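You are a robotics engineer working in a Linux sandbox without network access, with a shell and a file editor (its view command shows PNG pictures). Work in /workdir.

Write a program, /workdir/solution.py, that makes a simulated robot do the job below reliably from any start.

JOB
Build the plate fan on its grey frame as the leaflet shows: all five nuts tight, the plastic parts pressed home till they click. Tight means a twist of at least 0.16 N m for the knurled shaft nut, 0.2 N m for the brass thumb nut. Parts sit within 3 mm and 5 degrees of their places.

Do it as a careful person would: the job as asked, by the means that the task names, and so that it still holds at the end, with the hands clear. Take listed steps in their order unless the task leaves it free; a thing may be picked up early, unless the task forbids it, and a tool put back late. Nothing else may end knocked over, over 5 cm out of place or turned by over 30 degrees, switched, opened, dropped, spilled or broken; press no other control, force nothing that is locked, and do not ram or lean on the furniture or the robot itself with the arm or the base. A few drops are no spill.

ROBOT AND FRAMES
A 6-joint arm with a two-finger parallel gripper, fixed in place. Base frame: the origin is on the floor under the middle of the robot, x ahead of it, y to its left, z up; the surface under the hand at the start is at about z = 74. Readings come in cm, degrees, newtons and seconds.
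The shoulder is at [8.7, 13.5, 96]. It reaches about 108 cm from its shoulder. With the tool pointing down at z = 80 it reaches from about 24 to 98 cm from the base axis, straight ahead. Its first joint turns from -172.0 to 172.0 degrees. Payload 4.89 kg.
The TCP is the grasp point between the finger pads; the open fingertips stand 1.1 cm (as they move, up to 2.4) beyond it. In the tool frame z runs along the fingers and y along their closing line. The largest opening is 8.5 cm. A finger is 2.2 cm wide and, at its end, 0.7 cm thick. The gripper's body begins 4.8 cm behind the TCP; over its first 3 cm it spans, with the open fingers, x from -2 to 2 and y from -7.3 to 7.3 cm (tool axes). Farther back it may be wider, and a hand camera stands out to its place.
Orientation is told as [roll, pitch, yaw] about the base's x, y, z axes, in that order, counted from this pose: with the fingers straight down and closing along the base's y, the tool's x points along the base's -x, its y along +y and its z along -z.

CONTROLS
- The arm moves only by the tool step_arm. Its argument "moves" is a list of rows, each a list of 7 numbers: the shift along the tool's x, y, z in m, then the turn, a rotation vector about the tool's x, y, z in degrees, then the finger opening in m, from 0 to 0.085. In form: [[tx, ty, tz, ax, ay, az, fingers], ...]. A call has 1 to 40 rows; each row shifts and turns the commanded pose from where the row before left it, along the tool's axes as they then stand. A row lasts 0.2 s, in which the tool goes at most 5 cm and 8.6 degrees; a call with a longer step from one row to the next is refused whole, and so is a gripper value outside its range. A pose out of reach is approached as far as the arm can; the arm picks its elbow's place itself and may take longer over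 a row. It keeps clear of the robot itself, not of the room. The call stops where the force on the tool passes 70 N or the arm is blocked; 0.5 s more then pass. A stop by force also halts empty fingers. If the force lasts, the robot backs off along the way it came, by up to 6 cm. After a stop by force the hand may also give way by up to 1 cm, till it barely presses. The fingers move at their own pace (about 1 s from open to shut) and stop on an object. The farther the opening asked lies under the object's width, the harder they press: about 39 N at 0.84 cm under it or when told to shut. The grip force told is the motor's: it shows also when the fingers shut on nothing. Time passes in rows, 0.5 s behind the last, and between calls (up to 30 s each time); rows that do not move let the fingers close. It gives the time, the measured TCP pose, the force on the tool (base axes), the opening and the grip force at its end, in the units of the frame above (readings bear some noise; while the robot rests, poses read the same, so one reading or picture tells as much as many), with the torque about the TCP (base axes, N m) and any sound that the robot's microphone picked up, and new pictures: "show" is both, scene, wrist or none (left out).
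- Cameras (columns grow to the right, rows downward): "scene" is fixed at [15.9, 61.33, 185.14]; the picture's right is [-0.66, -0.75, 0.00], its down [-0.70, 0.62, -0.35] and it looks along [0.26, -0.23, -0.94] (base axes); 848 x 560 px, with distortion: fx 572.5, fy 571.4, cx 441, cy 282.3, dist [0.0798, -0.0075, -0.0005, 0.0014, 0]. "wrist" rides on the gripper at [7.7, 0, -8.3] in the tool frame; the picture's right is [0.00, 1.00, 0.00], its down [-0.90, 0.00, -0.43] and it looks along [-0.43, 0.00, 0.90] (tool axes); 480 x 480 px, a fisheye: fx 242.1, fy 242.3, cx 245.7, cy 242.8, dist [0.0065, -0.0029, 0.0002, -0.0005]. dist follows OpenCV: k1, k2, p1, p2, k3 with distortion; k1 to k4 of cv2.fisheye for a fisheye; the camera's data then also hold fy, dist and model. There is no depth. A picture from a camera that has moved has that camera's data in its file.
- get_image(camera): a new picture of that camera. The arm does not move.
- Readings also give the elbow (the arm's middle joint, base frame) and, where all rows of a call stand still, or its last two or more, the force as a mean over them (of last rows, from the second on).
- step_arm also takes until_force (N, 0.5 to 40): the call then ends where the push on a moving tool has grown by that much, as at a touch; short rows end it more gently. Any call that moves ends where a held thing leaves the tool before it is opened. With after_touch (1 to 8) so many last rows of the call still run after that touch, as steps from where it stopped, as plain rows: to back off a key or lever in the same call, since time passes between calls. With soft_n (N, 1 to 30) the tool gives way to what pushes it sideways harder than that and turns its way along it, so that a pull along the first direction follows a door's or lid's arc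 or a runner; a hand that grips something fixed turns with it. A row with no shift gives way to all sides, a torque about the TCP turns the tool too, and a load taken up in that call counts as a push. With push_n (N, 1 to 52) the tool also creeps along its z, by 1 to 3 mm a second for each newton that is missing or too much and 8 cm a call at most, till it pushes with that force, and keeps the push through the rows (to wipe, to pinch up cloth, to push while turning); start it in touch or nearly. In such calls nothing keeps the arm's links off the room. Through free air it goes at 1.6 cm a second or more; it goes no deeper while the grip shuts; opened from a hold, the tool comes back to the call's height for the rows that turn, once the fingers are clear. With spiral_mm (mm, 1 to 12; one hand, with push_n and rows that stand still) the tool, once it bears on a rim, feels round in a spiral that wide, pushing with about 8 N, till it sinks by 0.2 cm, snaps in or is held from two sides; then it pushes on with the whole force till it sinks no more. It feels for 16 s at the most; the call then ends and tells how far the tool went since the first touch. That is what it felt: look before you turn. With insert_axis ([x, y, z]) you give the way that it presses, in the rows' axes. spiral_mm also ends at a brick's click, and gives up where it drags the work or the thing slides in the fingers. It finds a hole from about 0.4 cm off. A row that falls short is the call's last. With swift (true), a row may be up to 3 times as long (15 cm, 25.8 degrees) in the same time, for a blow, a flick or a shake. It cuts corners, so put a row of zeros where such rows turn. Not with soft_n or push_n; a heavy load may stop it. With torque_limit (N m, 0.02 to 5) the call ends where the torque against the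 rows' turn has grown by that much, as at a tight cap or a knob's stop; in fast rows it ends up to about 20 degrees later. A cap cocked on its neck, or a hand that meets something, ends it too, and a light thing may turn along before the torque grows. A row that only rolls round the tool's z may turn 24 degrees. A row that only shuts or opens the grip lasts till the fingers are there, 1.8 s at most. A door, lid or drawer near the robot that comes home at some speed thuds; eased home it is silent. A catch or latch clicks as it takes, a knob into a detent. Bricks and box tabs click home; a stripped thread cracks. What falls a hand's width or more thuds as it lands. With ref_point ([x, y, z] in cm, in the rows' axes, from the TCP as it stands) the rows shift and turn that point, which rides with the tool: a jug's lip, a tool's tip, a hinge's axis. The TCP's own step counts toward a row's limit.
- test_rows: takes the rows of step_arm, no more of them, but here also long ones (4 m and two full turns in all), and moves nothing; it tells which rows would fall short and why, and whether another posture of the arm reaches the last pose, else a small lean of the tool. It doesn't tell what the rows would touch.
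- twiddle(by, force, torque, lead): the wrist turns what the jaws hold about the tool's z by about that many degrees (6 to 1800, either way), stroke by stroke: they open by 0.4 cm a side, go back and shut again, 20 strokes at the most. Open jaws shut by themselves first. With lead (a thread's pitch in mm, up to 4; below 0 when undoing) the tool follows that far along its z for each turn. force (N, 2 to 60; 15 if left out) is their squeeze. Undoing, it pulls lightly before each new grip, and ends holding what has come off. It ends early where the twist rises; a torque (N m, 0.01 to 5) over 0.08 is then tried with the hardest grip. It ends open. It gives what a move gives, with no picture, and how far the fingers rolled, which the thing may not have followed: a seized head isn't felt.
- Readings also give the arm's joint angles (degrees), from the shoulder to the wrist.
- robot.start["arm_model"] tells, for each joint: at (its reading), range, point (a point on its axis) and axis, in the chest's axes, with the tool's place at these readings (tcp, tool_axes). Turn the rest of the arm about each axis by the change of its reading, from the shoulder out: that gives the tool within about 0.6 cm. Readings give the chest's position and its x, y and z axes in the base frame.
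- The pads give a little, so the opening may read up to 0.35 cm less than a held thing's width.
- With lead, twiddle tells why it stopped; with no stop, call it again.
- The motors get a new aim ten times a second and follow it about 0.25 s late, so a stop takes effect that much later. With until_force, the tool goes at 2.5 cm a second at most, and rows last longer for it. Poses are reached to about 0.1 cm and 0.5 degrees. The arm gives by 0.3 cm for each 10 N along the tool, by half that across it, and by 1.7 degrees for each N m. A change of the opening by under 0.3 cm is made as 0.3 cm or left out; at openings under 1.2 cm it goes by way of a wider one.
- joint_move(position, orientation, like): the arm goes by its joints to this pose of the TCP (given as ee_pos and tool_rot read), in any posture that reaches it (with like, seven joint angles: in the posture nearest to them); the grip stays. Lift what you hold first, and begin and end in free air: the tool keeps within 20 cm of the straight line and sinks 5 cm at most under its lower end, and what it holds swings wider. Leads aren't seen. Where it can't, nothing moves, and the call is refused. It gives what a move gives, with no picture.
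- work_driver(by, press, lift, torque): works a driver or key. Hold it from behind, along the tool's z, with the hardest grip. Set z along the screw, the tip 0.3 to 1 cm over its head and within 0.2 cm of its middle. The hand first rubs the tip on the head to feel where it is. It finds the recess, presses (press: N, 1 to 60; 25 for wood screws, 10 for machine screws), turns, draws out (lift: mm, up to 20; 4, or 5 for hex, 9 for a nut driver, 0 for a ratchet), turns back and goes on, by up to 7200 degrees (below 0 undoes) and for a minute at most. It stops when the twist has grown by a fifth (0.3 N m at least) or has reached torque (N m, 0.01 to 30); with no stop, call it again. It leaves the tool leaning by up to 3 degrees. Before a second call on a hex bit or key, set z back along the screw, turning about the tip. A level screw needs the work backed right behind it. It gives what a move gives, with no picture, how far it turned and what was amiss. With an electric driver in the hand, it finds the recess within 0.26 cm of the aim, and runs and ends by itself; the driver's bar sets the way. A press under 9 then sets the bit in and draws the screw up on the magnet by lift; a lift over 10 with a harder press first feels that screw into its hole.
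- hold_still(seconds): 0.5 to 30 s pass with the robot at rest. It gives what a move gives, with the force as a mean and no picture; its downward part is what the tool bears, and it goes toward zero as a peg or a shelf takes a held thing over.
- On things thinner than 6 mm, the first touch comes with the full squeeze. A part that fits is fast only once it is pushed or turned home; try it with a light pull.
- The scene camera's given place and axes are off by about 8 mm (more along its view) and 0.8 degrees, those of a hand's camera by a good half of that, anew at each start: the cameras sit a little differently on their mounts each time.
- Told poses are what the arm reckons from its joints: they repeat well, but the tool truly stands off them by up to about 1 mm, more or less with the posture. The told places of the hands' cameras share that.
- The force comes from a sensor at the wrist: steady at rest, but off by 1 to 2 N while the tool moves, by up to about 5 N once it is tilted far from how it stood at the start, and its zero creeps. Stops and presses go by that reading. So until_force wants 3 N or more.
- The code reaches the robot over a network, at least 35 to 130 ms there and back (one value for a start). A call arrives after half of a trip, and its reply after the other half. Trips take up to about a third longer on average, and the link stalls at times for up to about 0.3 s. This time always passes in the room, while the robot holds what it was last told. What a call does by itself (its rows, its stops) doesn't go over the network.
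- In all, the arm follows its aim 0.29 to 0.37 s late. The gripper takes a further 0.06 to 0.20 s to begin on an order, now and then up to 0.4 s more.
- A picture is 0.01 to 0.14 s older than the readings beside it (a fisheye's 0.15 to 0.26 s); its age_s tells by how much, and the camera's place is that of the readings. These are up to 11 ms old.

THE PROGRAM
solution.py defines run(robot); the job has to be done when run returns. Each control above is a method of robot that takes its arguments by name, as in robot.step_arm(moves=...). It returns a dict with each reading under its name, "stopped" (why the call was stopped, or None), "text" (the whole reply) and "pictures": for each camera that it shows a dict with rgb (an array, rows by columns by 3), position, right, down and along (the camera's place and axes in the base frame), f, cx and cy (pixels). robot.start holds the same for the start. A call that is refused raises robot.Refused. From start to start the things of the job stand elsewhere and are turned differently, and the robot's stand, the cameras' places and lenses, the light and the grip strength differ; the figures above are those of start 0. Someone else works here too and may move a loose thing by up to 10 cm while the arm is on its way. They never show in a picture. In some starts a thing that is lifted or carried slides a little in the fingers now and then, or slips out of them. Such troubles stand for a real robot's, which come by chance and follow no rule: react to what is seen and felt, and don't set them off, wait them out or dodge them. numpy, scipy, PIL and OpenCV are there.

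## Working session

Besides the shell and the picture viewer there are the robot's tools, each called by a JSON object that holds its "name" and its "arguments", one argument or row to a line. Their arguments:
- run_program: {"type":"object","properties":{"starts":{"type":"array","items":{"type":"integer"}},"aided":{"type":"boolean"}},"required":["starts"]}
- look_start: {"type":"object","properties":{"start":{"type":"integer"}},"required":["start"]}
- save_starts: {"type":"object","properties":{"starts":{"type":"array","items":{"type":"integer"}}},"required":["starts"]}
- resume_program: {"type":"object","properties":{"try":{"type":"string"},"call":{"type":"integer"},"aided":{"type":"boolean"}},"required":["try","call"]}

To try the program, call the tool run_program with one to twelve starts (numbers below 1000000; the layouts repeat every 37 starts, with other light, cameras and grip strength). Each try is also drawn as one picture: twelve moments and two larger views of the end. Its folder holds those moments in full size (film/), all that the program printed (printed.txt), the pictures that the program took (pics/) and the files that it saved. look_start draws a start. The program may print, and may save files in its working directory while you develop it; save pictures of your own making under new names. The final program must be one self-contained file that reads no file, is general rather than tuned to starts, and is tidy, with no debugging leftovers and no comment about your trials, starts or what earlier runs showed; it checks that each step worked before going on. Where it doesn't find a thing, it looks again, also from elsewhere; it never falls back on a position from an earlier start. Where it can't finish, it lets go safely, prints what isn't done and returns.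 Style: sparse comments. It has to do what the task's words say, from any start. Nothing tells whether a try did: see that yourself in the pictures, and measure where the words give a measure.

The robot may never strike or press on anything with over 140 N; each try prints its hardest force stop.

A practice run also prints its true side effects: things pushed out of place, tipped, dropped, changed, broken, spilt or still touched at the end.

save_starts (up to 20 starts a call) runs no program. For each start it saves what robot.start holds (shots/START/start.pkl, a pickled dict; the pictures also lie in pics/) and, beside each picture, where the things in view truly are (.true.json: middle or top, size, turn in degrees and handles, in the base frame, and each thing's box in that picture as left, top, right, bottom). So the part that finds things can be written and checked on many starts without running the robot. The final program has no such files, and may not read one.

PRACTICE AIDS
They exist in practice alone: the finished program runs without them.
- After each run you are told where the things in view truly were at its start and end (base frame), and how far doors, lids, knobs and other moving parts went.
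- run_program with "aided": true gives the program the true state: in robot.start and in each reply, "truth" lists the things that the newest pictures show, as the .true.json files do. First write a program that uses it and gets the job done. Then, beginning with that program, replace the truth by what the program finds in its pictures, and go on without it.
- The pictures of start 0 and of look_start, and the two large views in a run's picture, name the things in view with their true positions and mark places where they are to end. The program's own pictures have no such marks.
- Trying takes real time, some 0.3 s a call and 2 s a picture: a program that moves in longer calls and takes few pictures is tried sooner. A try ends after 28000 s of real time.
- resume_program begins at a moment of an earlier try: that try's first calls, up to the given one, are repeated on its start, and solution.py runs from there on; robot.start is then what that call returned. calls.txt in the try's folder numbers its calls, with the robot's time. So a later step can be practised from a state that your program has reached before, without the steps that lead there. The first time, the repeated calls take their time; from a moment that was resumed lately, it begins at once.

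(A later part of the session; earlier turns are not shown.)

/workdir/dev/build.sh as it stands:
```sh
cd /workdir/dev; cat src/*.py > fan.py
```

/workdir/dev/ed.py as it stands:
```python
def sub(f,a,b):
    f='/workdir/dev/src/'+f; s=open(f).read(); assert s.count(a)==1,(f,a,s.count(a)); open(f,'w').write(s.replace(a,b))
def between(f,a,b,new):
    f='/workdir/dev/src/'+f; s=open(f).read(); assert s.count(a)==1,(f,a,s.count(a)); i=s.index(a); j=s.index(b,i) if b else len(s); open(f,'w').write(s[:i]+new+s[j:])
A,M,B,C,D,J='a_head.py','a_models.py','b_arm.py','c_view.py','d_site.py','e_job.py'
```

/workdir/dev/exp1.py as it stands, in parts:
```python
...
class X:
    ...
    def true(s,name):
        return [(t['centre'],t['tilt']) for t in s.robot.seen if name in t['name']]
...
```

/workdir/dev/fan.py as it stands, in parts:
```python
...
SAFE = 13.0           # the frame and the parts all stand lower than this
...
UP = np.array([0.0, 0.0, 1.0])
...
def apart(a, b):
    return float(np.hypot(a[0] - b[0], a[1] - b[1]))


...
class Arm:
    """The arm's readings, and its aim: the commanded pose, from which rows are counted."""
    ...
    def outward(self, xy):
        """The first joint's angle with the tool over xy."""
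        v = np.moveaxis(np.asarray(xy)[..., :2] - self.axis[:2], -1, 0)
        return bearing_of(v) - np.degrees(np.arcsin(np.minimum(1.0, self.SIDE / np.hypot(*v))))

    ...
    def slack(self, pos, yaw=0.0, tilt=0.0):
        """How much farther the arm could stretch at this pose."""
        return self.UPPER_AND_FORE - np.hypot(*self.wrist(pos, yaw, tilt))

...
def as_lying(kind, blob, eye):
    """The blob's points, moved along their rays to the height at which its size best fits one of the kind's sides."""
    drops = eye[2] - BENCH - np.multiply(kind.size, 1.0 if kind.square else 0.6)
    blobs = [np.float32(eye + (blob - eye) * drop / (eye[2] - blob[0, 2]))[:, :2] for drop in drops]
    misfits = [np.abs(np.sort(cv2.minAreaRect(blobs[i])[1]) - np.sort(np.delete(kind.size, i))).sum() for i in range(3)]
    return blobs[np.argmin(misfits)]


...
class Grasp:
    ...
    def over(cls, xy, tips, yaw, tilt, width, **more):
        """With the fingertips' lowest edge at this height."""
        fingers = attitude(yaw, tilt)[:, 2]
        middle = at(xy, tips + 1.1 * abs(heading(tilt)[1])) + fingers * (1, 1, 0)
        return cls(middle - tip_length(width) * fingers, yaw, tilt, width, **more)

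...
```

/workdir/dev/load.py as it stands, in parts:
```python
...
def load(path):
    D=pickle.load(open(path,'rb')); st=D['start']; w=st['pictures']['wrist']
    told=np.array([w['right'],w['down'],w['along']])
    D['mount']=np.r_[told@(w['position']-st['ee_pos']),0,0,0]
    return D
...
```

{"name": "run_program", "arguments": {
  "starts": [49,50,51,52,53,54,55,56,57,58,59,60],
  "aided": true
}}

```text
start 49: the program ran to its end; ended at 499 s after 238 calls; force stops 0; side effects: none; picture: runs/026_start49/film.png
truly, at the start (base frame, cm): plate fan frame middle [66.0, 48.9, 79.5], turned -90.0 degrees; small stator middle [49.5, 11.7, 75.2], turned -124.0 degrees; sealed bearing middle [47.3, 64.9, 74.5], turned -65.0 degrees; sealed bearing middle [45.9, 41.7, 74.5], turned 112.0 degrees; brass spacer middle [80.5, 48.2, 74.6], turned 110.0 degrees; small rotor middle [58.2, 24.8, 76.9], turned -91.0 degrees; guard sleeve middle [46.1, 73.2, 75.8], turned -3.0 degrees; guard sleeve middle [51.3, 90.4, 75.8], turned 119.0 degrees; guard sleeve middle [50.1, 85.6, 75.8], turned -155.0 degrees; guard sleeve middle [54.5, 84.5, 75.8], turned -88.0 degrees; small wire guard middle [66.6, 74.2, 76.5], turned -88.0 degrees; knurled shaft nut middle [51.2, 19.7, 74.8], turned -127.0 degrees; blue impeller middle [73.1, 25.4, 75.6], turned -79.0 degrees; white nose cap middle [59.0, 10.0, 75.0], turned 160.0 degrees; terminal block middle [45.2, 29.1, 75.1], turned 11.0 degrees; small capacitor middle [50.7, 52.8, 75.3], turned 173.0 degrees
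truly, at the end (base frame, cm): plate fan frame middle [66.0, 48.9, 79.5], turned -90.0 degrees; small stator middle [66.0, 52.0, 75.8], turned -59.0 degrees; sealed bearing middle [66.0, 52.0, 77.7], turned 115.0 degrees; sealed bearing middle [66.0, 52.0, 79.9], turned -58.0 degrees; brass spacer middle [66.0, 52.0, 78.8], turned 121.0 degrees; small rotor middle [58.3, 24.8, 76.9], turned -92.0 degrees; guard sleeve middle [46.1, 73.2, 75.8], turned -3.0 degrees; guard sleeve middle [51.3, 90.4, 75.8], turned 119.0 degrees; guard sleeve middle [50.1, 85.6, 75.8], turned -155.0 degrees; guard sleeve middle [54.5, 84.5, 75.8], turned -88.0 degrees; small wire guard middle [66.6, 74.2, 76.5], turned -88.0 degrees; knurled shaft nut middle [51.2, 19.7, 74.8], turned -127.0 degrees; blue impeller middle [73.1, 25.4, 75.6], turned -79.0 degrees; white nose cap middle [59.0, 10.0, 75.0], turned 160.0 degrees; terminal block middle [45.2, 29.1, 75.1], turned 11.0 degrees; small capacitor middle [50.7, 52.8, 75.3], turned 173.0 degrees
Stopped: OpenCV(4.12.0) /io/opencv/modules/imgproc/src/convhull.cpp:143: error: (-215:Assertion failed) total >= 0 && (depth == CV_32F || depth == CV_32S) in function 'convexHull'
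. Not fitted: rotor, shaft nut, impeller, nose cap, terminal block, capacitor, cover, sleeve, sleeve, sleeve, sleeve, guard, thumb nut, thumb nut, thumb nut, thumb nut.
real 561s

start 50: the program ran to its end; ended at 150 s after 62 calls; force stops 0; side effects: none; picture: runs/026_start50/film.png
truly, at the start (base frame, cm): plate fan frame middle [62.6, 29.8, 79.5], turned -89.0 degrees; small stator middle [43.6, -3.8, 75.2], turned -60.0 degrees; sealed bearing middle [76.8, 28.1, 74.5], turned 15.0 degrees; sealed bearing middle [45.8, 28.7, 74.5], turned -96.0 degrees; brass spacer middle [47.8, 66.5, 74.6], turned -40.0 degrees; small rotor middle [52.7, -9.5, 76.9], turned -100.0 degrees; guard sleeve middle [38.6, 57.4, 75.8], turned 1.0 degrees; guard sleeve middle [50.8, 47.1, 75.8], turned 140.0 degrees; guard sleeve middle [55.3, 69.7, 75.8], turned -74.0 degrees; guard sleeve middle [49.7, 57.7, 75.8], turned 179.0 degrees; small wire guard middle [65.2, 54.6, 76.5], turned -92.0 degrees; knurled shaft nut middle [47.4, 5.6, 74.8], turned -67.0 degrees; blue impeller middle [61.9, 7.3, 75.6], turned -85.0 degrees; white nose cap middle [62.7, -6.8, 75.0], turned 130.0 degrees; terminal block middle [40.8, 28.2, 75.1], turned -128.0 degrees; small capacitor middle [43.3, 20.4, 75.3], turned 122.0 degrees
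truly, at the end (base frame, cm): plate fan frame middle [62.6, 29.8, 79.5], turned -89.0 degrees; small stator middle [42.3, 3.9, 75.2], turned -63.0 degrees; sealed bearing middle [76.8, 28.1, 74.5], turned 15.0 degrees; sealed bearing middle [45.8, 28.7, 74.5], turned -96.0 degrees; brass spacer middle [47.8, 66.5, 74.6], turned -40.0 degrees; small rotor middle [52.7, -9.5, 76.9], turned -100.0 degrees; guard sleeve middle [38.6, 57.4, 75.8], turned 1.0 degrees; guard sleeve middle [50.8, 47.1, 75.8], turned 140.0 degrees; guard sleeve middle [55.3, 69.7, 75.8], turned -74.0 degrees; guard sleeve middle [49.7, 57.7, 75.8], turned 179.0 degrees; small wire guard middle [65.2, 54.6, 76.5], turned -92.0 degrees; knurled shaft nut middle [47.4, 5.6, 74.8], turned -67.0 degrees; blue impeller middle [61.9, 7.3, 75.6], turned -85.0 degrees; white nose cap middle [62.7, -6.8, 75.0], turned 130.0 degrees; terminal block middle [40.8, 28.2, 75.1], turned -128.0 degrees; small capacitor middle [43.3, 20.4, 75.3], turned 122.0 degrees
Stopped: OpenCV(4.12.0) /io/opencv/modules/imgproc/src/convhull.cpp:143: error: (-215:Assertion failed) total >= 0 && (depth == CV_32F || depth == CV_32S) in function 'convexHull'
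. Not fitted: stator, bearing, spacer, bearing, rotor, shaft nut, impeller, nose cap, terminal block, capacitor, cover, sleeve, sleeve, sleeve, sleeve, guard, thumb nut, thumb nut, thumb nut, thumb nut.
real 214s

start 51: the program ran to its end; ended at 166 s after 63 calls; force stops 0; side effects: none; picture: runs/026_start51/film.png
truly, at the start (base frame, cm): plate fan frame middle [64.3, -47.8, 79.5], turned -134.0 degrees; small stator middle [51.5, -24.8, 75.2], turned 110.0 degrees; sealed bearing middle [48.2, -40.0, 74.5], turned 37.0 degrees; sealed bearing middle [40.0, -47.7, 74.5], turned -61.0 degrees; brass spacer middle [67.6, -10.1, 74.6], turned 115.0 degrees; small rotor middle [34.3, -55.1, 76.9], turned 174.0 degrees; guard sleeve middle [77.4, -5.4, 75.8], turned -148.0 degrees; guard sleeve middle [83.4, -4.8, 75.8], turned -111.0 degrees; guard sleeve middle [93.4, -1.0, 75.8], turned -30.0 degrees; guard sleeve middle [65.6, -26.9, 75.8], turned -173.0 degrees; small wire guard middle [85.6, -22.2, 76.5], turned 133.0 degrees; knurled shaft nut middle [44.3, -43.3, 74.8], turned -65.0 degrees; blue impeller middle [49.8, -67.0, 75.6], turned -133.0 degrees; white nose cap middle [36.0, -72.1, 75.0], turned 136.0 degrees; terminal block middle [41.1, -59.4, 75.1], turned -105.0 degrees; small capacitor middle [78.8, -37.4, 75.3], turned 24.0 degrees
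truly, at the end (base frame, cm): plate fan frame middle [64.3, -47.8, 79.5], turned -134.0 degrees; small stator middle [49.1, -30.5, 75.2], turned 104.0 degrees; sealed bearing middle [48.2, -40.0, 74.5], turned 37.0 degrees; sealed bearing middle [40.0, -47.7, 74.5], turned -61.0 degrees; brass spacer middle [67.6, -10.1, 74.6], turned 115.0 degrees; small rotor middle [34.3, -55.1, 76.9], turned 174.0 degrees; guard sleeve middle [77.4, -5.4, 75.8], turned -148.0 degrees; guard sleeve middle [83.4, -4.8, 75.8], turned -111.0 degrees; guard sleeve middle [93.4, -1.0, 75.8], turned -30.0 degrees; guard sleeve middle [65.6, -26.9, 75.8], turned -173.0 degrees; small wire guard middle [85.6, -22.2, 76.5], turned 133.0 degrees; knurled shaft nut middle [44.3, -43.3, 74.8], turned -65.0 degrees; blue impeller middle [49.8, -67.0, 75.6], turned -133.0 degrees; white nose cap middle [36.0, -72.1, 75.0], turned 136.0 degrees; terminal block middle [41.1, -59.4, 75.1], turned -105.0 degrees; small capacitor middle [78.8, -37.4, 75.3], turned 24.0 degrees
Stopped: OpenCV(4.12.0) /io/opencv/modules/imgproc/src/convhull.cpp:143: error: (-215:Assertion failed) total >= 0 && (depth == CV_32F || depth == CV_32S) in function 'convexHull'
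. Not fitted: stator, bearing, spacer, bearing, rotor, shaft nut, impeller, nose cap, terminal block, capacitor, cover, sleeve, sleeve, sleeve, sleeve, guard, thumb nut, thumb nut, thumb nut, thumb nut.
real 218s

start 52: the program ran to its end; ended at 1051 s after 453 calls; force stops 0; side effects: none; picture: runs/026_start52/film.png
truly, at the start (base frame, cm): plate fan frame middle [54.5, 39.8, 79.5], turned -90.0 degrees; small stator middle [37.8, 14.6, 75.2], turned -155.0 degrees; sealed bearing middle [37.0, 53.7, 74.5], turned 69.0 degrees; sealed bearing middle [35.1, 23.6, 74.5], turned -43.0 degrees; brass spacer middle [38.5, 63.8, 74.6], turned -128.0 degrees; small rotor middle [44.3, 4.0, 76.9], turned -66.0 degrees; guard sleeve middle [37.8, 47.8, 75.8], turned -163.0 degrees; guard sleeve middle [39.4, 68.9, 75.8], turned -6.0 degrees; guard sleeve middle [39.6, 74.0, 75.8], turned -175.0 degrees; guard sleeve middle [44.9, 66.0, 75.8], turned -78.0 degrees; small wire guard middle [59.1, 68.5, 76.5], turned -73.0 degrees; knurled shaft nut middle [39.7, 32.4, 74.8], turned 91.0 degrees; blue impeller middle [64.5, 12.1, 75.6], turned -94.0 degrees; white nose cap middle [60.9, -10.1, 75.0], turned -158.0 degrees; terminal block middle [45.2, 15.6, 75.1], turned 127.0 degrees; small capacitor middle [46.2, 90.4, 75.3], turned -40.0 degrees
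truly, at the end (base frame, cm): plate fan frame middle [54.3, 39.8, 79.5], turned -91.0 degrees; small rotor middle [54.4, 42.9, 77.8], turned -88.0 degrees; guard sleeve middle [37.8, 47.8, 75.8], turned -163.0 degrees; guard sleeve middle [44.9, 66.0, 75.8], turned -78.0 degrees; small wire guard middle [59.1, 68.5, 76.5], turned -73.0 degrees; blue impeller middle [54.4, 42.7, 79.1], turned -96.0 degrees; white nose cap middle [54.4, 42.9, 81.7], turned -140.0 degrees; terminal block middle [52.3, 29.9, 76.0], turned -91.0 degrees; small capacitor middle [46.2, 90.4, 75.3], turned -40.0 degrees; terminal cover middle [71.0, -6.2, 75.9], turned -163.0 degrees; brass thumb nut middle [39.8, 38.5, 74.8], turned 108.0 degrees; brass thumb nut middle [71.7, 51.8, 74.8], turned 37.0 degrees; brass thumb nut middle [38.5, 82.2, 74.8], turned 98.0 degrees; brass thumb nut middle [45.2, 80.2, 74.8], turned 6.0 degrees
Stopped: the capacitor lies out of reach. Not fitted: capacitor, cover, sleeve, sleeve, sleeve, sleeve, guard, thumb nut, thumb nut, thumb nut, thumb nut.
real 1143s

start 53: the program ran to its end; ended at 163 s after 67 calls; force stops 0; side effects: none; picture: runs/026_start53/film.png
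truly, at the start (base frame, cm): plate fan frame middle [55.2, 33.7, 79.5], turned -91.0 degrees; small stator middle [47.5, 6.9, 75.2], turned 88.0 degrees; sealed bearing middle [46.6, 57.5, 74.5], turned -66.0 degrees; sealed bearing middle [44.6, 14.9, 74.5], turned 169.0 degrees; brass spacer middle [32.4, 44.2, 74.6], turned -170.0 degrees; small rotor middle [38.9, -4.3, 76.9], turned -86.0 degrees; guard sleeve middle [68.7, 44.3, 75.8], turned -49.0 degrees; guard sleeve middle [39.0, 23.7, 75.8], turned -19.0 degrees; guard sleeve middle [36.2, 67.0, 75.8], turned 45.0 degrees; guard sleeve middle [50.9, 65.2, 75.8], turned 86.0 degrees; small wire guard middle [66.9, 59.7, 76.5], turned 7.0 degrees; knurled shaft nut middle [39.5, 17.2, 74.8], turned 67.0 degrees; blue impeller middle [59.8, 7.6, 75.6], turned -93.0 degrees; white nose cap middle [74.3, -13.0, 75.0], turned -34.0 degrees; terminal block middle [71.6, 17.8, 75.1], turned -158.0 degrees; small capacitor middle [45.3, 66.9, 75.3], turned 70.0 degrees
truly, at the end (base frame, cm): plate fan frame middle [55.2, 33.7, 79.5], turned -91.0 degrees; small stator middle [45.9, -2.3, 75.2], turned 86.0 degrees; sealed bearing middle [46.6, 57.5, 74.5], turned -66.0 degrees; sealed bearing middle [44.6, 14.9, 74.5], turned 169.0 degrees; brass spacer middle [32.4, 44.2, 74.6], turned -170.0 degrees; small rotor middle [38.9, -4.3, 76.9], turned -86.0 degrees; guard sleeve middle [68.7, 44.3, 75.8], turned -49.0 degrees; guard sleeve middle [39.0, 23.7, 75.8], turned -19.0 degrees; guard sleeve middle [36.2, 67.0, 75.8], turned 45.0 degrees; guard sleeve middle [50.9, 65.2, 75.8], turned 86.0 degrees; small wire guard middle [66.9, 59.7, 76.5], turned 7.0 degrees; knurled shaft nut middle [39.5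, 17.2, 74.8], turned 67.0 degrees; blue impeller middle [59.8, 7.6, 75.6], turned -93.0 degrees; terminal block middle [71.6, 17.8, 75.1], turned -158.0 degrees; small capacitor middle [45.3, 66.9, 75.3], turned 70.0 degrees; terminal cover middle [56.5, -12.7, 75.9], turned 94.0 degrees
Stopped: OpenCV(4.12.0) /io/opencv/modules/imgproc/src/convhull.cpp:143: error: (-215:Assertion failed) total >= 0 && (depth == CV_32F || depth == CV_32S) in function 'convexHull'
. Not fitted: stator, bearing, spacer, bearing, rotor, shaft nut, impeller, nose cap, terminal block, capacitor, cover, sleeve, sleeve, sleeve, sleeve, guard, thumb nut, thumb nut, thumb nut, thumb nut.
real 241s

start 54: the program ran to its end; ended at 782 s after 315 calls; force stops 0; side effects: none; picture: runs/026_start54/film.png
truly, at the start (base frame, cm): plate fan frame middle [56.1, 39.6, 79.5], turned -98.0 degrees; small stator middle [32.3, 16.2, 75.2], turned -3.0 degrees; sealed bearing middle [28.3, 40.2, 74.5], turned 6.0 degrees; sealed bearing middle [39.8, 28.1, 74.5], turned 144.0 degrees; brass spacer middle [41.0, 38.9, 74.6], turned -176.0 degrees; small rotor middle [36.5, -6.7, 76.9], turned -177.0 degrees; guard sleeve middle [39.6, 22.4, 75.8], turned 67.0 degrees; guard sleeve middle [37.6, 66.4, 75.8], turned 148.0 degrees; guard sleeve middle [47.2, 81.1, 75.8], turned 27.0 degrees; guard sleeve middle [32.6, 39.0, 75.8], turned -177.0 degrees; small wire guard middle [49.9, 66.0, 76.5], turned -85.0 degrees; knurled shaft nut middle [40.0, 44.7, 74.8], turned 152.0 degrees; blue impeller middle [52.8, 16.0, 75.6], turned -91.0 degrees; white nose cap middle [56.1, 3.6, 75.0], turned -71.0 degrees; terminal block middle [48.1, 0.4, 75.1], turned 10.0 degrees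; small capacitor middle [42.0, 90.6, 75.3], turned 126.0 degrees
truly, at the end (base frame, cm): plate fan frame middle [56.0, 39.6, 79.5], turned -98.0 degrees; small rotor middle [56.4, 42.7, 77.8], turned -115.0 degrees; guard sleeve middle [39.6, 22.4, 75.8], turned 67.0 degrees; guard sleeve middle [37.6, 66.4, 75.8], turned 148.0 degrees; guard sleeve middle [47.2, 81.1, 75.8], turned 27.0 degrees; guard sleeve middle [32.6, 39.0, 75.8], turned -177.0 degrees; small wire guard middle [49.9, 66.0, 76.5], turned -85.0 degrees; knurled shaft nut middle [56.5, 42.7, 81.2], turned 115.0 degrees; blue impeller middle [59.5, 16.2, 75.6], turned -95.0 degrees; white nose cap middle [56.1, 3.6, 75.0], turned -71.0 degrees; terminal block middle [48.1, 0.4, 75.1], turned 10.0 degrees; small capacitor middle [42.0, 90.6, 75.3], turned 126.0 degrees; terminal cover middle [70.2, -8.4, 75.9], turned -26.0 degrees; brass thumb nut middle [33.8, 59.7, 74.8], turned -75.0 degrees; brass thumb nut middle [33.5, 66.7, 74.8], turned -20.0 degrees; brass thumb nut middle [29.4, 71.6, 74.8], turned -154.0 degrees
Stopped: OpenCV(4.12.0) /io/opencv/modules/imgproc/src/convhull.cpp:143: error: (-215:Assertion failed) total >= 0 && (depth == CV_32F || depth == CV_32S) in function 'convexHull'
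. Not fitted: impeller, nose cap, terminal block, capacitor, cover, sleeve, sleeve, sleeve, sleeve, guard, thumb nut, thumb nut, thumb nut, thumb nut.
real 874s

start 55: the program ran to its end; ended at 802 s after 319 calls; force stops 0; side effects: none; picture: runs/026_start55/film.png
truly, at the start (base frame, cm): plate fan frame middle [55.2, 33.8, 79.5], turned -97.0 degrees; small stator middle [46.6, 3.7, 75.2], turned -4.0 degrees; sealed bearing middle [40.0, 41.5, 74.5], turned 123.0 degrees; sealed bearing middle [37.3, 14.6, 74.5], turned 84.0 degrees; brass spacer middle [72.0, 41.0, 74.6], turned 33.0 degrees; small rotor middle [36.5, 3.5, 76.9], turned -9.0 degrees; guard sleeve middle [35.2, 63.9, 75.8], turned 125.0 degrees; guard sleeve middle [41.3, 70.3, 75.8], turned 174.0 degrees; guard sleeve middle [68.9, 73.5, 75.8], turned -33.0 degrees; guard sleeve middle [43.0, 51.6, 75.8], turned 168.0 degrees; small wire guard middle [59.3, 60.8, 76.5], turned -88.0 degrees; knurled shaft nut middle [37.0, 33.0, 74.8], turned -108.0 degrees; blue impeller middle [61.4, 7.3, 75.6], turned -101.0 degrees; white nose cap middle [54.9, -9.6, 75.0], turned -73.0 degrees; terminal block middle [44.3, 11.1, 75.1], turned -51.0 degrees; small capacitor middle [35.8, 25.1, 75.3], turned 124.0 degrees
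truly, at the end (base frame, cm): plate fan frame middle [55.2, 33.8, 79.5], turned -97.0 degrees; sealed bearing middle [55.6, 36.9, 79.9], turned 36.0 degrees; small rotor middle [55.6, 36.9, 77.8], turned 54.0 degrees; guard sleeve middle [35.2, 63.9, 75.8], turned 125.0 degrees; guard sleeve middle [41.3, 70.3, 75.8], turned 174.0 degrees; guard sleeve middle [68.9, 73.5, 75.8], turned -33.0 degrees; guard sleeve middle [43.0, 51.6, 75.8], turned 168.0 degrees; small wire guard middle [59.3, 60.8, 76.5], turned -88.0 degrees; knurled shaft nut middle [55.6, 36.9, 81.2], turned 55.0 degrees; blue impeller middle [64.7, 2.4, 75.6], turned -102.0 degrees; white nose cap middle [54.9, -9.6, 75.0], turned -73.0 degrees; terminal block middle [44.3, 11.1, 75.1], turned -51.0 degrees; small capacitor middle [35.8, 25.1, 75.3], turned 124.0 degrees; terminal cover middle [73.2, -14.2, 75.9], turned -105.0 degrees; brass thumb nut middle [51.9, 78.7, 74.8], turned -98.0 degrees; brass thumb nut middle [38.2, 52.1, 74.8], turned 177.0 degrees
Stopped: OpenCV(4.12.0) /io/opencv/modules/imgproc/src/convhull.cpp:143: error: (-215:Assertion failed) total >= 0 && (depth == CV_32F || depth == CV_32S) in function 'convexHull'
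. Not fitted: impeller, nose cap, terminal block, capacitor, cover, sleeve, sleeve, sleeve, sleeve, guard, thumb nut, thumb nut, thumb nut, thumb nut.
real 979s

start 56: the program ran to its end; ended at 428 s after 196 calls; force stops 0; side effects: none; picture: runs/026_start56/film.png
truly, at the start (base frame, cm): plate fan frame middle [53.9, 50.8, 79.5], turned -94.0 degrees; small stator middle [51.1, -1.2, 75.2], turned 148.0 degrees; sealed bearing middle [35.3, 94.1, 74.5], turned 112.0 degrees; sealed bearing middle [37.5, 71.8, 74.5], turned 18.0 degrees; brass spacer middle [73.2, 50.1, 74.6], turned 66.0 degrees; small rotor middle [47.2, 19.2, 76.9], turned -91.0 degrees; guard sleeve middle [33.7, 44.2, 75.8], turned -149.0 degrees; guard sleeve middle [64.3, 87.3, 75.8], turned -86.0 degrees; guard sleeve middle [39.1, 65.0, 75.8], turned -101.0 degrees; guard sleeve middle [44.9, 70.6, 75.8], turned -75.0 degrees; small wire guard middle [58.5, 75.0, 76.5], turned -90.0 degrees; knurled shaft nut middle [37.1, 18.7, 74.8], turned 28.0 degrees; blue impeller middle [65.7, 24.7, 75.6], turned -91.0 degrees; white nose cap middle [44.4, 30.6, 75.0], turned -172.0 degrees; terminal block middle [54.7, 8.2, 75.1], turned -157.0 degrees; small capacitor middle [51.3, 90.5, 75.3], turned 17.0 degrees
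truly, at the end (base frame, cm): plate fan frame middle [53.9, 50.8, 79.5], turned -94.0 degrees; small stator middle [54.1, 54.0, 75.8], turned 164.0 degrees; sealed bearing middle [38.2, 72.9, 74.5], turned 160.0 degrees; sealed bearing middle [54.2, 53.9, 77.7], turned -135.0 degrees; brass spacer middle [54.2, 53.9, 78.8], turned 52.0 degrees; small rotor middle [47.2, 19.2, 76.9], turned -91.0 degrees; guard sleeve middle [33.7, 44.2, 75.8], turned -149.0 degrees; guard sleeve middle [64.3, 87.3, 75.8], turned -86.0 degrees; guard sleeve middle [39.1, 65.0, 75.8], turned -101.0 degrees; guard sleeve middle [44.9, 70.6, 75.8], turned -75.0 degrees; small wire guard middle [58.5, 75.0, 76.5], turned -90.0 degrees; knurled shaft nut middle [37.1, 18.7, 74.8], turned 28.0 degrees; blue impeller middle [65.7, 24.7, 75.6], turned -91.0 degrees; white nose cap middle [44.4, 30.6, 75.0], turned -172.0 degrees; terminal block middle [54.7, 8.2, 75.1], turned -157.0 degrees; small capacitor middle [51.3, 90.5, 75.3], turned 17.0 degrees
Stopped: OpenCV(4.12.0) /io/opencv/modules/imgproc/src/convhull.cpp:143: error: (-215:Assertion failed) total >= 0 && (depth == CV_32F || depth == CV_32S) in function 'convexHull'
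. Not fitted: bearing, rotor, shaft nut, impeller, nose cap, terminal block, capacitor, cover, sleeve, sleeve, sleeve, sleeve, guard, thumb nut, thumb nut, thumb nut, thumb nut.
real 502s

start 57: the program ran to its end; ended at 1333 s after 572 calls; force stops 0; side effects: none; picture: runs/026_start57/film.png
truly, at the start (base frame, cm): plate fan frame middle [55.6, 40.4, 79.5], turned -96.0 degrees; small stator middle [48.5, 19.6, 75.2], turned 87.0 degrees; sealed bearing middle [42.6, 75.4, 74.5], turned -58.0 degrees; sealed bearing middle [73.1, 35.8, 74.5], turned 36.0 degrees; brass spacer middle [38.8, 30.4, 74.6], turned 104.0 degrees; small rotor middle [56.6, -6.2, 76.9], turned 140.0 degrees; guard sleeve middle [40.0, 45.7, 75.8], turned 59.0 degrees; guard sleeve middle [52.4, 87.7, 75.8], turned 67.0 degrees; guard sleeve middle [41.7, 54.8, 75.8], turned -116.0 degrees; guard sleeve middle [58.9, 71.6, 75.8], turned -59.0 degrees; small wire guard middle [75.1, 66.9, 76.5], turned 92.0 degrees; knurled shaft nut middle [52.8, 8.6, 74.8], turned -149.0 degrees; blue impeller middle [65.0, 14.8, 75.6], turned -93.0 degrees; white nose cap middle [43.4, 7.2, 75.0], turned -133.0 degrees; terminal block middle [51.9, 2.3, 75.1], turned -62.0 degrees; small capacitor middle [39.9, 38.3, 75.3], turned -17.0 degrees
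truly, at the end (base frame, cm): plate fan frame middle [55.6, 40.4, 79.5], turned -96.0 degrees; small rotor middle [56.0, 43.4, 77.8], turned 154.0 degrees; guard sleeve middle [40.0, 45.7, 75.8], turned 59.0 degrees; guard sleeve middle [52.4, 87.7, 75.8], turned 67.0 degrees; guard sleeve middle [41.7, 54.8, 75.8], turned -116.0 degrees; guard sleeve middle [58.9, 71.6, 75.8], turned -59.0 degrees; small wire guard middle [75.1, 66.9, 76.5], turned 92.0 degrees; blue impeller middle [55.9, 43.3, 79.1], turned -98.0 degrees; white nose cap middle [56.0, 43.4, 81.7], turned 100.0 degrees; terminal cover middle [54.5, 30.5, 76.4], turned 84.0 degrees; brass thumb nut middle [44.1, 83.3, 74.8], turned 81.0 degrees; brass thumb nut middle [52.0, 71.9, 74.8], turned -88.0 degrees; brass thumb nut middle [37.7, 65.8, 74.8], turned 76.0 degrees; brass thumb nut middle [59.9, 63.3, 74.8], turned -15.0 degrees
Stopped: OpenCV(4.12.0) /io/opencv/modules/imgproc/src/convhull.cpp:143: error: (-215:Assertion failed) total >= 0 && (depth == CV_32F || depth == CV_32S) in function 'convexHull'
. Not fitted: sleeve, sleeve, sleeve, sleeve, guard, thumb nut, thumb nut, thumb nut, thumb nut.
real 1401s

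start 58: the program ran to its end; ended at 977 s after 377 calls; force stops 0; side effects: none; picture: runs/026_start58/film.png
truly, at the start (base frame, cm): plate fan frame middle [57.8, 40.9, 79.5], turned -171.0 degrees; small stator middle [35.5, 29.6, 75.2], turned -169.0 degrees; sealed bearing middle [48.0, 56.4, 74.5], turned -15.0 degrees; sealed bearing middle [33.7, 16.1, 74.5], turned 3.0 degrees; brass spacer middle [32.5, 43.6, 74.6], turned -71.0 degrees; small rotor middle [45.6, 21.8, 76.9], turned -12.0 degrees; guard sleeve middle [35.4, 58.1, 75.8], turned 99.0 degrees; guard sleeve middle [64.6, 58.9, 75.8], turned 42.0 degrees; guard sleeve middle [42.0, 60.1, 75.8], turned 91.0 degrees; guard sleeve middle [73.1, 58.8, 75.8], turned 68.0 degrees; small wire guard middle [63.3, 81.6, 76.5], turned -7.0 degrees; knurled shaft nut middle [43.7, 14.5, 74.8], turned -29.0 degrees; blue impeller middle [62.6, 18.6, 75.6], turned -91.0 degrees; white nose cap middle [43.2, 5.1, 75.0], turned 55.0 degrees; terminal block middle [50.3, 8.6, 75.1], turned 137.0 degrees; small capacitor middle [41.3, 64.8, 75.3], turned 89.0 degrees
truly, at the end (base frame, cm): plate fan frame middle [57.8, 40.9, 79.5], turned -171.0 degrees; small rotor middle [60.9, 41.3, 77.8], turned -13.0 degrees; guard sleeve middle [35.4, 58.1, 75.8], turned 99.0 degrees; guard sleeve middle [64.6, 58.9, 75.8], turned 42.0 degrees; guard sleeve middle [42.0, 60.1, 75.8], turned 91.0 degrees; guard sleeve middle [73.1, 58.8, 75.8], turned 68.0 degrees; small wire guard middle [63.3, 81.6, 76.5], turned -7.0 degrees; knurled shaft nut middle [60.8, 41.3, 81.2], turned -21.0 degrees; blue impeller middle [60.4, 17.4, 75.6], turned 174.0 degrees; white nose cap middle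 [43.2, 5.1, 75.0], turned 55.0 degrees; terminal block middle [50.3, 8.6, 75.1], turned 137.0 degrees; small capacitor middle [41.3, 64.8, 75.3], turned 89.0 degrees; terminal cover middle [71.4, 2.9, 75.9], turned 23.0 degrees; brass thumb nut middle [39.5, 83.8, 74.8], turned -41.0 degrees; brass thumb nut middle [34.2, 81.6, 74.8], turned -137.0 degrees; brass thumb nut middle [38.9, 43.9, 74.8], turned 106.0 degrees
Stopped: OpenCV(4.12.0) /io/opencv/modules/imgproc/src/convhull.cpp:143: error: (-215:Assertion failed) total >= 0 && (depth == CV_32F || depth == CV_32S) in function 'convexHull'
. Not fitted: impeller, nose cap, terminal block, capacitor, cover, sleeve, sleeve, sleeve, sleeve, guard, thumb nut, thumb nut, thumb nut, thumb nut.
real 1079s

start 59: the program ran to its end; ended at 270 s after 121 calls; force stops 0; side effects: none; picture: runs/026_start59/film.png
truly, at the start (base frame, cm): plate fan frame middle [50.9, 34.0, 79.5], turned -92.0 degrees; small stator middle [32.8, 17.9, 75.2], turned -157.0 degrees; sealed bearing middle [33.6, 63.1, 74.5], turned -105.0 degrees; sealed bearing middle [34.9, 1.0, 74.5], turned -162.0 degrees; brass spacer middle [28.6, 55.0, 74.6], turned -99.0 degrees; small rotor middle [44.4, -5.1, 76.9], turned -179.0 degrees; guard sleeve middle [29.5, 35.1, 75.8], turned -73.0 degrees; guard sleeve middle [30.2, 75.3, 75.8], turned -77.0 degrees; guard sleeve middle [69.4, 47.4, 75.8], turned 130.0 degrees; guard sleeve middle [31.5, 80.7, 75.8], turned 175.0 degrees; small wire guard middle [55.3, 68.0, 76.5], turned -139.0 degrees; knurled shaft nut middle [41.0, 5.9, 74.8], turned -99.0 degrees; blue impeller middle [56.6, 11.0, 75.6], turned -85.0 degrees; white nose cap middle [40.6, -14.3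, 75.0], turned 113.0 degrees; terminal block middle [29.0, 11.3, 75.1], turned -90.0 degrees; small capacitor middle [66.1, 33.5, 75.3], turned 166.0 degrees
truly, at the end (base frame, cm): plate fan frame middle [50.9, 34.0, 79.5], turned -92.0 degrees; small stator middle [51.0, 37.1, 75.8], turned 161.0 degrees; sealed bearing middle [33.5, 63.1, 74.5], turned -108.0 degrees; sealed bearing middle [34.9, 1.0, 74.5], turned -162.0 degrees; brass spacer middle [28.6, 55.0, 74.6], turned -99.0 degrees; small rotor middle [44.4, -5.1, 76.9], turned -179.0 degrees; guard sleeve middle [29.5, 35.1, 75.8], turned -73.0 degrees; guard sleeve middle [30.2, 75.3, 75.8], turned -77.0 degrees; guard sleeve middle [69.4, 47.4, 75.8], turned 130.0 degrees; guard sleeve middle [31.5, 80.7, 75.8], turned 175.0 degrees; small wire guard middle [55.3, 68.0, 76.5], turned -139.0 degrees; knurled shaft nut middle [41.0, 5.9, 74.8], turned -99.0 degrees; white nose cap middle [40.6, -14.3, 75.0], turned 113.0 degrees; terminal block middle [29.0, 11.3, 75.1], turned -90.0 degrees; small capacitor middle [66.1, 33.5, 75.3], turned 166.0 degrees; terminal cover middle [66.5, -3.9, 75.9], turned 108.0 degrees
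Stopped: OpenCV(4.12.0) /io/opencv/modules/imgproc/src/convhull.cpp:143: error: (-215:Assertion failed) total >= 0 && (depth == CV_32F || depth == CV_32S) in function 'convexHull'
. Not fitted: bearing, spacer, bearing, rotor, shaft nut, impeller, nose cap, terminal block, capacitor, cover, sleeve, sleeve, sleeve, sleeve, guard, thumb nut, thumb nut, thumb nut, thumb nut.
real 359s

start 60: the program ran to its end; ended at 335 s after 150 calls; force stops 0; side effects: none; picture: runs/026_start60/film.png
truly, at the start (base frame, cm): plate fan frame middle [52.8, 38.3, 79.5], turned -84.0 degrees; small stator middle [39.1, 15.1, 75.2], turned 23.0 degrees; sealed bearing middle [28.9, 32.0, 74.5], turned 172.0 degrees; sealed bearing middle [36.1, 51.7, 74.5], turned 167.0 degrees; brass spacer middle [32.8, 15.3, 74.6], turned 89.0 degrees; small rotor middle [36.3, 1.8, 76.9], turned -55.0 degrees; guard sleeve middle [52.4, 85.3, 75.8], turned -106.0 degrees; guard sleeve middle [37.8, 63.1, 75.8], turned -12.0 degrees; guard sleeve middle [32.3, 74.4, 75.8], turned 178.0 degrees; guard sleeve middle [29.2, 86.2, 75.8], turned -145.0 degrees; small wire guard middle [62.0, 70.5, 76.5], turned 177.0 degrees; knurled shaft nut middle [36.6, 31.0, 74.8], turned -82.0 degrees; blue impeller middle [54.1, 11.8, 75.6], turned -90.0 degrees; white nose cap middle [47.9, -0.7, 75.0], turned 89.0 degrees; terminal block middle [29.2, 25.7, 75.1], turned -49.0 degrees; small capacitor middle [32.2, 43.0, 75.3], turned 131.0 degrees
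truly, at the end (base frame, cm): plate fan frame middle [52.8, 38.3, 79.5], turned -84.0 degrees; small stator middle [52.5, 41.4, 75.8], turned 29.0 degrees; sealed bearing middle [28.9, 32.0, 74.5], turned 172.0 degrees; sealed bearing middle [52.5, 41.4, 77.7], turned 53.0 degrees; brass spacer middle [27.9, 11.3, 74.6], turned 95.0 degrees; small rotor middle [36.3, 1.8, 76.9], turned -55.0 degrees; guard sleeve middle [52.4, 85.3, 75.8], turned -106.0 degrees; guard sleeve middle [37.8, 63.1, 75.8], turned -12.0 degrees; guard sleeve middle [32.3, 74.4, 75.8], turned 178.0 degrees; guard sleeve middle [29.2, 86.2, 75.8], turned -145.0 degrees; small wire guard middle [62.0, 70.5, 76.5], turned 177.0 degrees; knurled shaft nut middle [36.6, 31.0, 74.8], turned -82.0 degrees; blue impeller middle [54.1, 11.8, 75.6], turned -90.0 degrees; white nose cap middle [47.9, -0.7, 75.0], turned 89.0 degrees; terminal block middle [29.2, 25.7, 75.1], turned -49.0 degrees; small capacitor middle [32.2, 43.0, 75.3], turned 131.0 degrees
Stopped: OpenCV(4.12.0) /io/opencv/modules/imgproc/src/convhull.cpp:143: error: (-215:Assertion failed) total >= 0 && (depth == CV_32F || depth == CV_32S) in function 'convexHull'
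. Not fitted: spacer, bearing, rotor, shaft nut, impeller, nose cap, terminal block, capacitor, cover, sleeve, sleeve, sleeve, sleeve, guard, thumb nut, thumb nut, thumb nut, thumb nut.
real 441s
```

```bash
cd /workdir/dev; python3 - <<'X'
from ed import *
sub(C,"blobs = [np.float32(eye + (blob - eye) * drop / (eye[2] - blob[0, 2]))[:, :2] for drop in drops]","blobs = [np.float32((eye + (blob - eye) * drop / (eye[2] - blob[0, 2]))[:, :2]) for drop in drops]")
X
sh build.sh; cat t11.py | head -30; ls ../shots | tr '\n' ' '; tail -5 ../runs/026_start52/events.txt; python3 - <<'X'
import pickle,glob,numpy as np
d=pickle.load(open(sorted(glob.glob('/workdir/shots/*/start.pkl'))[0],'rb'))
m=d['arm_model']; print({k:(np.round(v,1).tolist() if not isinstance(v,str) else v) for k,v in m.items()}, d['chest position'])
X
```

```text
from load import *
import sys
def VV(d):
    a=types.SimpleNamespace(pos=d['ee'],rot=d['rot'],gap=d['gap']); v=View(d['cam'],a,d['mount']); v.d=d; return v
KEY={'guard':'wire guard','thumb nut':'thumb'}
def drops():
    for f in sorted(glob.glob('/workdir/runs/023*/drop*.pkl')):
        D=pickle.load(open(f,'rb')); key=KEY.get(D['name'],D['name']); fr=D['after'][0]['frame']
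        old=[q['centre'] for d in D['before'] for q in d['truth'] or [] if key in q['name']]
        new=[q for d in D['after'] for q in d['truth'] or [] if key in q['name'] and min([np.linalg.norm(np.subtract(q['centre'],o)) for o in old] or [9])>1]
        D['q']=new[0] if new else None; D['id']=f[-13:-10]+'_'+f[-5]; D['fr']=fr
        yield D
if __name__=='__main__':
    ims=[];lab=[]
    for D in drops():
        q=D['q']; fr=D['fr']; p=local(np.array(q['centre']),fr) if q else None
        inside=q is not None and beyond_frame(p)<2.5
        print(D['id'],D['stage'],D['name'],'at',local(D['at'],fr)[:2].round(0),'->',None if q is None else (p.round(1).tolist(),q['tilt']),'IN' if inside else '')
        if inside:
            v=min(map(VV,D['after']),key=lambda v:apart(v.pos,q['centre'])); x,y,rgb,s=v.plan(q['centre'],10,q['centre'][2]-74,0.09); ims.append(rgb.clip(0,255)); lab.append(D['id']+' '+D['name'])
    mont(ims,6,'/workdir/a.png',222,lab)
0 1 10 11 2 3 4 5 6 7 8 9 450 fit_frame view -> ((54.42 42.83 268.48) 0.88 436) d(0.01 0.00 -0.04)
450 fit_frame view -> ((54.41 42.79 268.51) 0.87 403) d(-0.00 -0.03 -0.01)
452 fit_part capacitor d(0.01 0.00 3.82) 0.95
452 locate capacitor -> (capacitor (46.14 90.36 139.82)) 
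452 plan_grasp capacitor (46.14 90.36 139.82) RAISED Failed('the capacitor lies out of reach')Traceback (most recent call last):
  File "<stdin>", line 3, in <module>
    return _wrapfunc(a, 'round', decimals=decimals, out=out)
    return _wrapit(obj, method, *args, **kwds)
    result = getattr(arr, method)(*args, **kwds)
numpy._core._exceptions._UFuncOutputCastingError: Cannot cast ufunc 'multiply' output from dtype('float64') to dtype('bool') with casting rule 'same_kind'
```

```bash
cd /workdir/dev; grep -n "drop / (eye" src/c_view.py; python3 - <<'X'
import pickle,glob,numpy as np
d=pickle.load(open(sorted(glob.glob('/workdir/shots/*/start.pkl'))[0],'rb'))
m=d['arm_model']
for k,v in m.items(): print(k,v)
print(d['chest position'])
X
```

```text
286:    blobs = [np.float32((eye + (blob - eye) * drop / (eye[2] - blob[0, 2]))[:, :2]) for drop in drops]
at [-11.33, 1.66, 0.0, 107.5, 109.09, 90.01, -11.33]
range [[-170.0, 170.0], [-95.0, 112.0], [0.0, 0.0], [2.0, 164.0], [-66.0, 273.0], [-170.0, 170.0], [-175.0, 175.0]]
point [[6.0, 0.0, 0.0], [8.71, 13.53, 0.0], [8.71, 13.53, 0.0], [7.34, 0.44, 42.48], [43.65, -6.83, 29.62], [46.15, 5.62, 29.62], [55.94, 3.66, 19.61]]
axis [[0.0, 0.0, 1.0], [0.1965, 0.9805, 0.0], [0.0, 0.0, 0.0], [0.1965, 0.9805, 0.0], [-0.1965, -0.9805, 0.0], [-0.9805, 0.1965, 0.0011], [-0.0012, 0.0, -1.0]]
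slides [False, False, False, False, False, False, False]
tcp [55.92, 3.66, 5.4]
tool_axes [[-1.0, -0.0001, 0.0012], [-0.0001, 1.0, 0.0], [-0.0012, 0.0, -1.0]]
[0.01, 0.01, 95.98]
```

{"name": "save_starts", "arguments": {
  "starts": [12,13,14,15,16,17,18,19,20,21,22,23]
}}

```text
shots/12: start.pkl, pics/000_scene.true.json, pics/000_wrist.true.json
shots/13: start.pkl, pics/000_scene.true.json, pics/000_wrist.true.json
shots/14: start.pkl, pics/000_scene.true.json, pics/000_wrist.true.json
shots/15: start.pkl, pics/000_scene.true.json, pics/000_wrist.true.json
shots/16: start.pkl, pics/000_scene.true.json, pics/000_wrist.true.json
shots/17: start.pkl, pics/000_scene.true.json, pics/000_wrist.true.json
shots/18: start.pkl, pics/000_scene.true.json, pics/000_wrist.true.json
shots/19: start.pkl, pics/000_scene.true.json, pics/000_wrist.true.json
shots/20: start.pkl, pics/000_scene.true.json, pics/000_wrist.true.json
shots/21: start.pkl, pics/000_scene.true.json, pics/000_wrist.true.json
shots/22: start.pkl, pics/000_scene.true.json, pics/000_wrist.true.json
shots/23: start.pkl, pics/000_scene.true.json, pics/000_wrist.true.json
```

```bash
cd /workdir/dev; cat > t19.py <<'X'
import pickle,glob,json,types,numpy as np
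from fan import *
def arm_of(n):
    d=pickle.load(open(f'/workdir/shots/{n}/start.pkl','rb')); return Arm(types.SimpleNamespace(start=d)),d
if __name__=='__main__':
  arm,_=arm_of(12)
  for tilt in (0,15,25,35,45,55,60,-15,-25,-35):
    out=[]
    for rel in ((180,165,150,135,120) if tilt>=0 else (0,15,30,45,60)):
      for sg in (1,-1):
        for r in np.arange(80,125,0.5):
            p=arm.axis[:2]+(r,0); g=Grasp.over(p,0.3,0,tilt,2.0); yaw=arm.outward(g.pos)+sg*rel; g=Grasp.over(p,0.3,yaw,tilt,2.0)
            if min(arm.slack(g.pos+k*UP,yaw,tilt) for k in(0,SAFE+1))<1.2: break
        out.append(r)
    print(tilt,np.array(out).tolist())
  for n in range(24):
    arm,d=arm_of(n); T=[]
    for f in glob.glob(f'/workdir/shots/{n}/pics/*.true.json'):
        t=json.load(open(f)); t=t if isinstance(t,list) else t.get('things',t)
        T+=[(round(apart(q['centre'],arm.axis),1),q['name']) for q in t if 'centre' in q]
    print(n,arm.axis.round(1),[t for t in sorted(set(T),reverse=True)][:4])
X
python3 t19.py 2>&1 | tail -36
```

```text
0 [89.5, 89.5, 89.5, 89.5, 89.5, 89.5, 89.5, 89.5, 89.5, 89.5]
15 [96.5, 96.5, 96.0, 96.5, 95.0, 96.0, 93.5, 95.0, 92.0, 94.0]
25 [100.5, 100.5, 99.5, 100.5, 98.5, 100.0, 96.0, 98.5, 93.5, 96.5]
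35 [104.0, 104.0, 103.0, 104.0, 101.0, 103.0, 98.5, 101.5, 95.0, 98.5]
45 [106.0, 106.0, 105.0, 106.5, 103.0, 105.5, 100.0, 103.5, 96.0, 100.5]
55 [107.0, 107.0, 105.5, 107.5, 103.0, 106.0, 99.5, 104.0, 96.0, 101.5]
60 [107.0, 107.0, 105.5, 107.5, 102.5, 106.0, 99.5, 104.0, 95.5, 101.5]
-15 [96.5, 96.5, 96.5, 96.0, 96.0, 95.0, 95.0, 93.5, 94.0, 92.0]
-25 [100.5, 100.5, 100.5, 99.5, 100.0, 98.5, 98.5, 96.0, 96.5, 93.5]
-35 [104.0, 104.0, 104.0, 103.0, 103.0, 101.0, 101.5, 98.5, 98.5, 95.0]
0 [ 6.  0. 96.] [(85.2, 'small wire guard'), (72.8, 'guard sleeve'), (72.3, 'sealed bearing'), (67.7, 'small stator')]
1 [ 6.  0. 96.] [(97.1, 'small wire guard'), (97.0, 'guard sleeve'), (94.5, 'guard sleeve'), (79.9, 'sealed bearing')]
2 [ 6.  0. 96.] [(79.4, 'small wire guard'), (69.4, 'guard sleeve'), (64.1, 'guard sleeve'), (63.2, 'sealed bearing')]
3 [ 6.  0. 96.] [(91.7, 'guard sleeve'), (89.9, 'small wire guard'), (85.2, 'sealed bearing'), (84.1, 'brass spacer')]
4 [ 6. -0. 96.] [(91.6, 'guard sleeve'), (88.1, 'small wire guard'), (86.8, 'sealed bearing'), (74.9, 'guard sleeve')]
5 [ 6. -0. 96.] [(92.8, 'small wire guard'), (78.1, 'guard sleeve'), (77.0, 'guard sleeve'), (74.9, 'small capacitor')]
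6 [ 6.  0. 96.] [(86.3, 'small wire guard'), (67.1, 'guard sleeve'), (63.9, 'guard sleeve'), (61.8, 'blue impeller')]
7 [ 6. -0. 96.] [(93.3, 'small wire guard'), (87.4, 'brass spacer'), (84.5, 'guard sleeve'), (81.4, 'blue impeller')]
8 [ 6. -0. 96.] [(98.0, 'guard sleeve'), (83.1, 'small wire guard'), (80.8, 'guard sleeve'), (79.8, 'guard sleeve')]
9 [ 6.  0. 96.] [(100.8, 'small wire guard'), (94.1, 'small capacitor'), (89.7, 'guard sleeve'), (86.8, 'sealed bearing')]
10 [ 6.  0. 96.] [(92.7, 'guard sleeve'), (91.5, 'guard sleeve'), (90.0, 'small wire guard'), (88.9, 'guard sleeve')]
11 [ 6.  0. 96.] [(91.8, 'small wire guard'), (83.1, 'guard sleeve'), (79.9, 'guard sleeve'), (76.9, 'small capacitor')]
12 [ 6.  0. 96.] [(101.1, 'guard sleeve'), (97.4, 'guard sleeve'), (96.3, 'guard sleeve'), (95.8, 'small wire guard')]
13 [ 6.  0. 96.] [(85.4, 'guard sleeve'), (80.5, 'small wire guard'), (78.5, 'brass spacer'), (76.2, 'sealed bearing')]
14 [ 6.  0. 96.] [(87.4, 'guard sleeve'), (82.6, 'small wire guard'), (81.8, 'small capacitor'), (80.0, 'blue impeller')]
15 [ 6. -0. 96.] [(98.9, 'small capacitor'), (86.7, 'small wire guard'), (81.3, 'guard sleeve'), (76.6, 'guard sleeve')]
16 [ 6. -0. 96.] [(85.3, 'small wire guard'), (79.2, 'guard sleeve'), (77.6, 'small capacitor'), (76.8, 'guard sleeve')]
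17 [ 6.  0. 96.] [(97.5, 'small capacitor'), (91.0, 'guard sleeve'), (79.3, 'small wire guard'), (73.5, 'guard sleeve')]
18 [ 6.  0. 96.] [(96.7, 'guard sleeve'), (80.9, 'small wire guard'), (78.7, 'guard sleeve'), (77.7, 'brass spacer')]
19 [ 6.  0. 96.] [(105.0, 'guard sleeve'), (101.2, 'small capacitor'), (98.6, 'sealed bearing'), (91.5, 'small wire guard')]
20 [ 6. -0. 96.] [(99.2, 'guard sleeve'), (96.2, 'small wire guard'), (89.0, 'guard sleeve'), (83.8, 'sealed bearing')]
21 [ 6.  0. 96.] [(99.7, 'small wire guard'), (89.2, 'guard sleeve'), (83.1, 'guard sleeve'), (73.8, 'small capacitor')]
22 [ 6.  0. 96.] [(84.6, 'guard sleeve'), (84.0, 'small wire guard'), (79.2, 'guard sleeve'), (79.1, 'guard sleeve')]
23 [ 6. -0. 96.] [(97.1, 'guard sleeve'), (90.0, 'small wire guard'), (89.3, 'guard sleeve'), (78.9, 'guard sleeve')]
```

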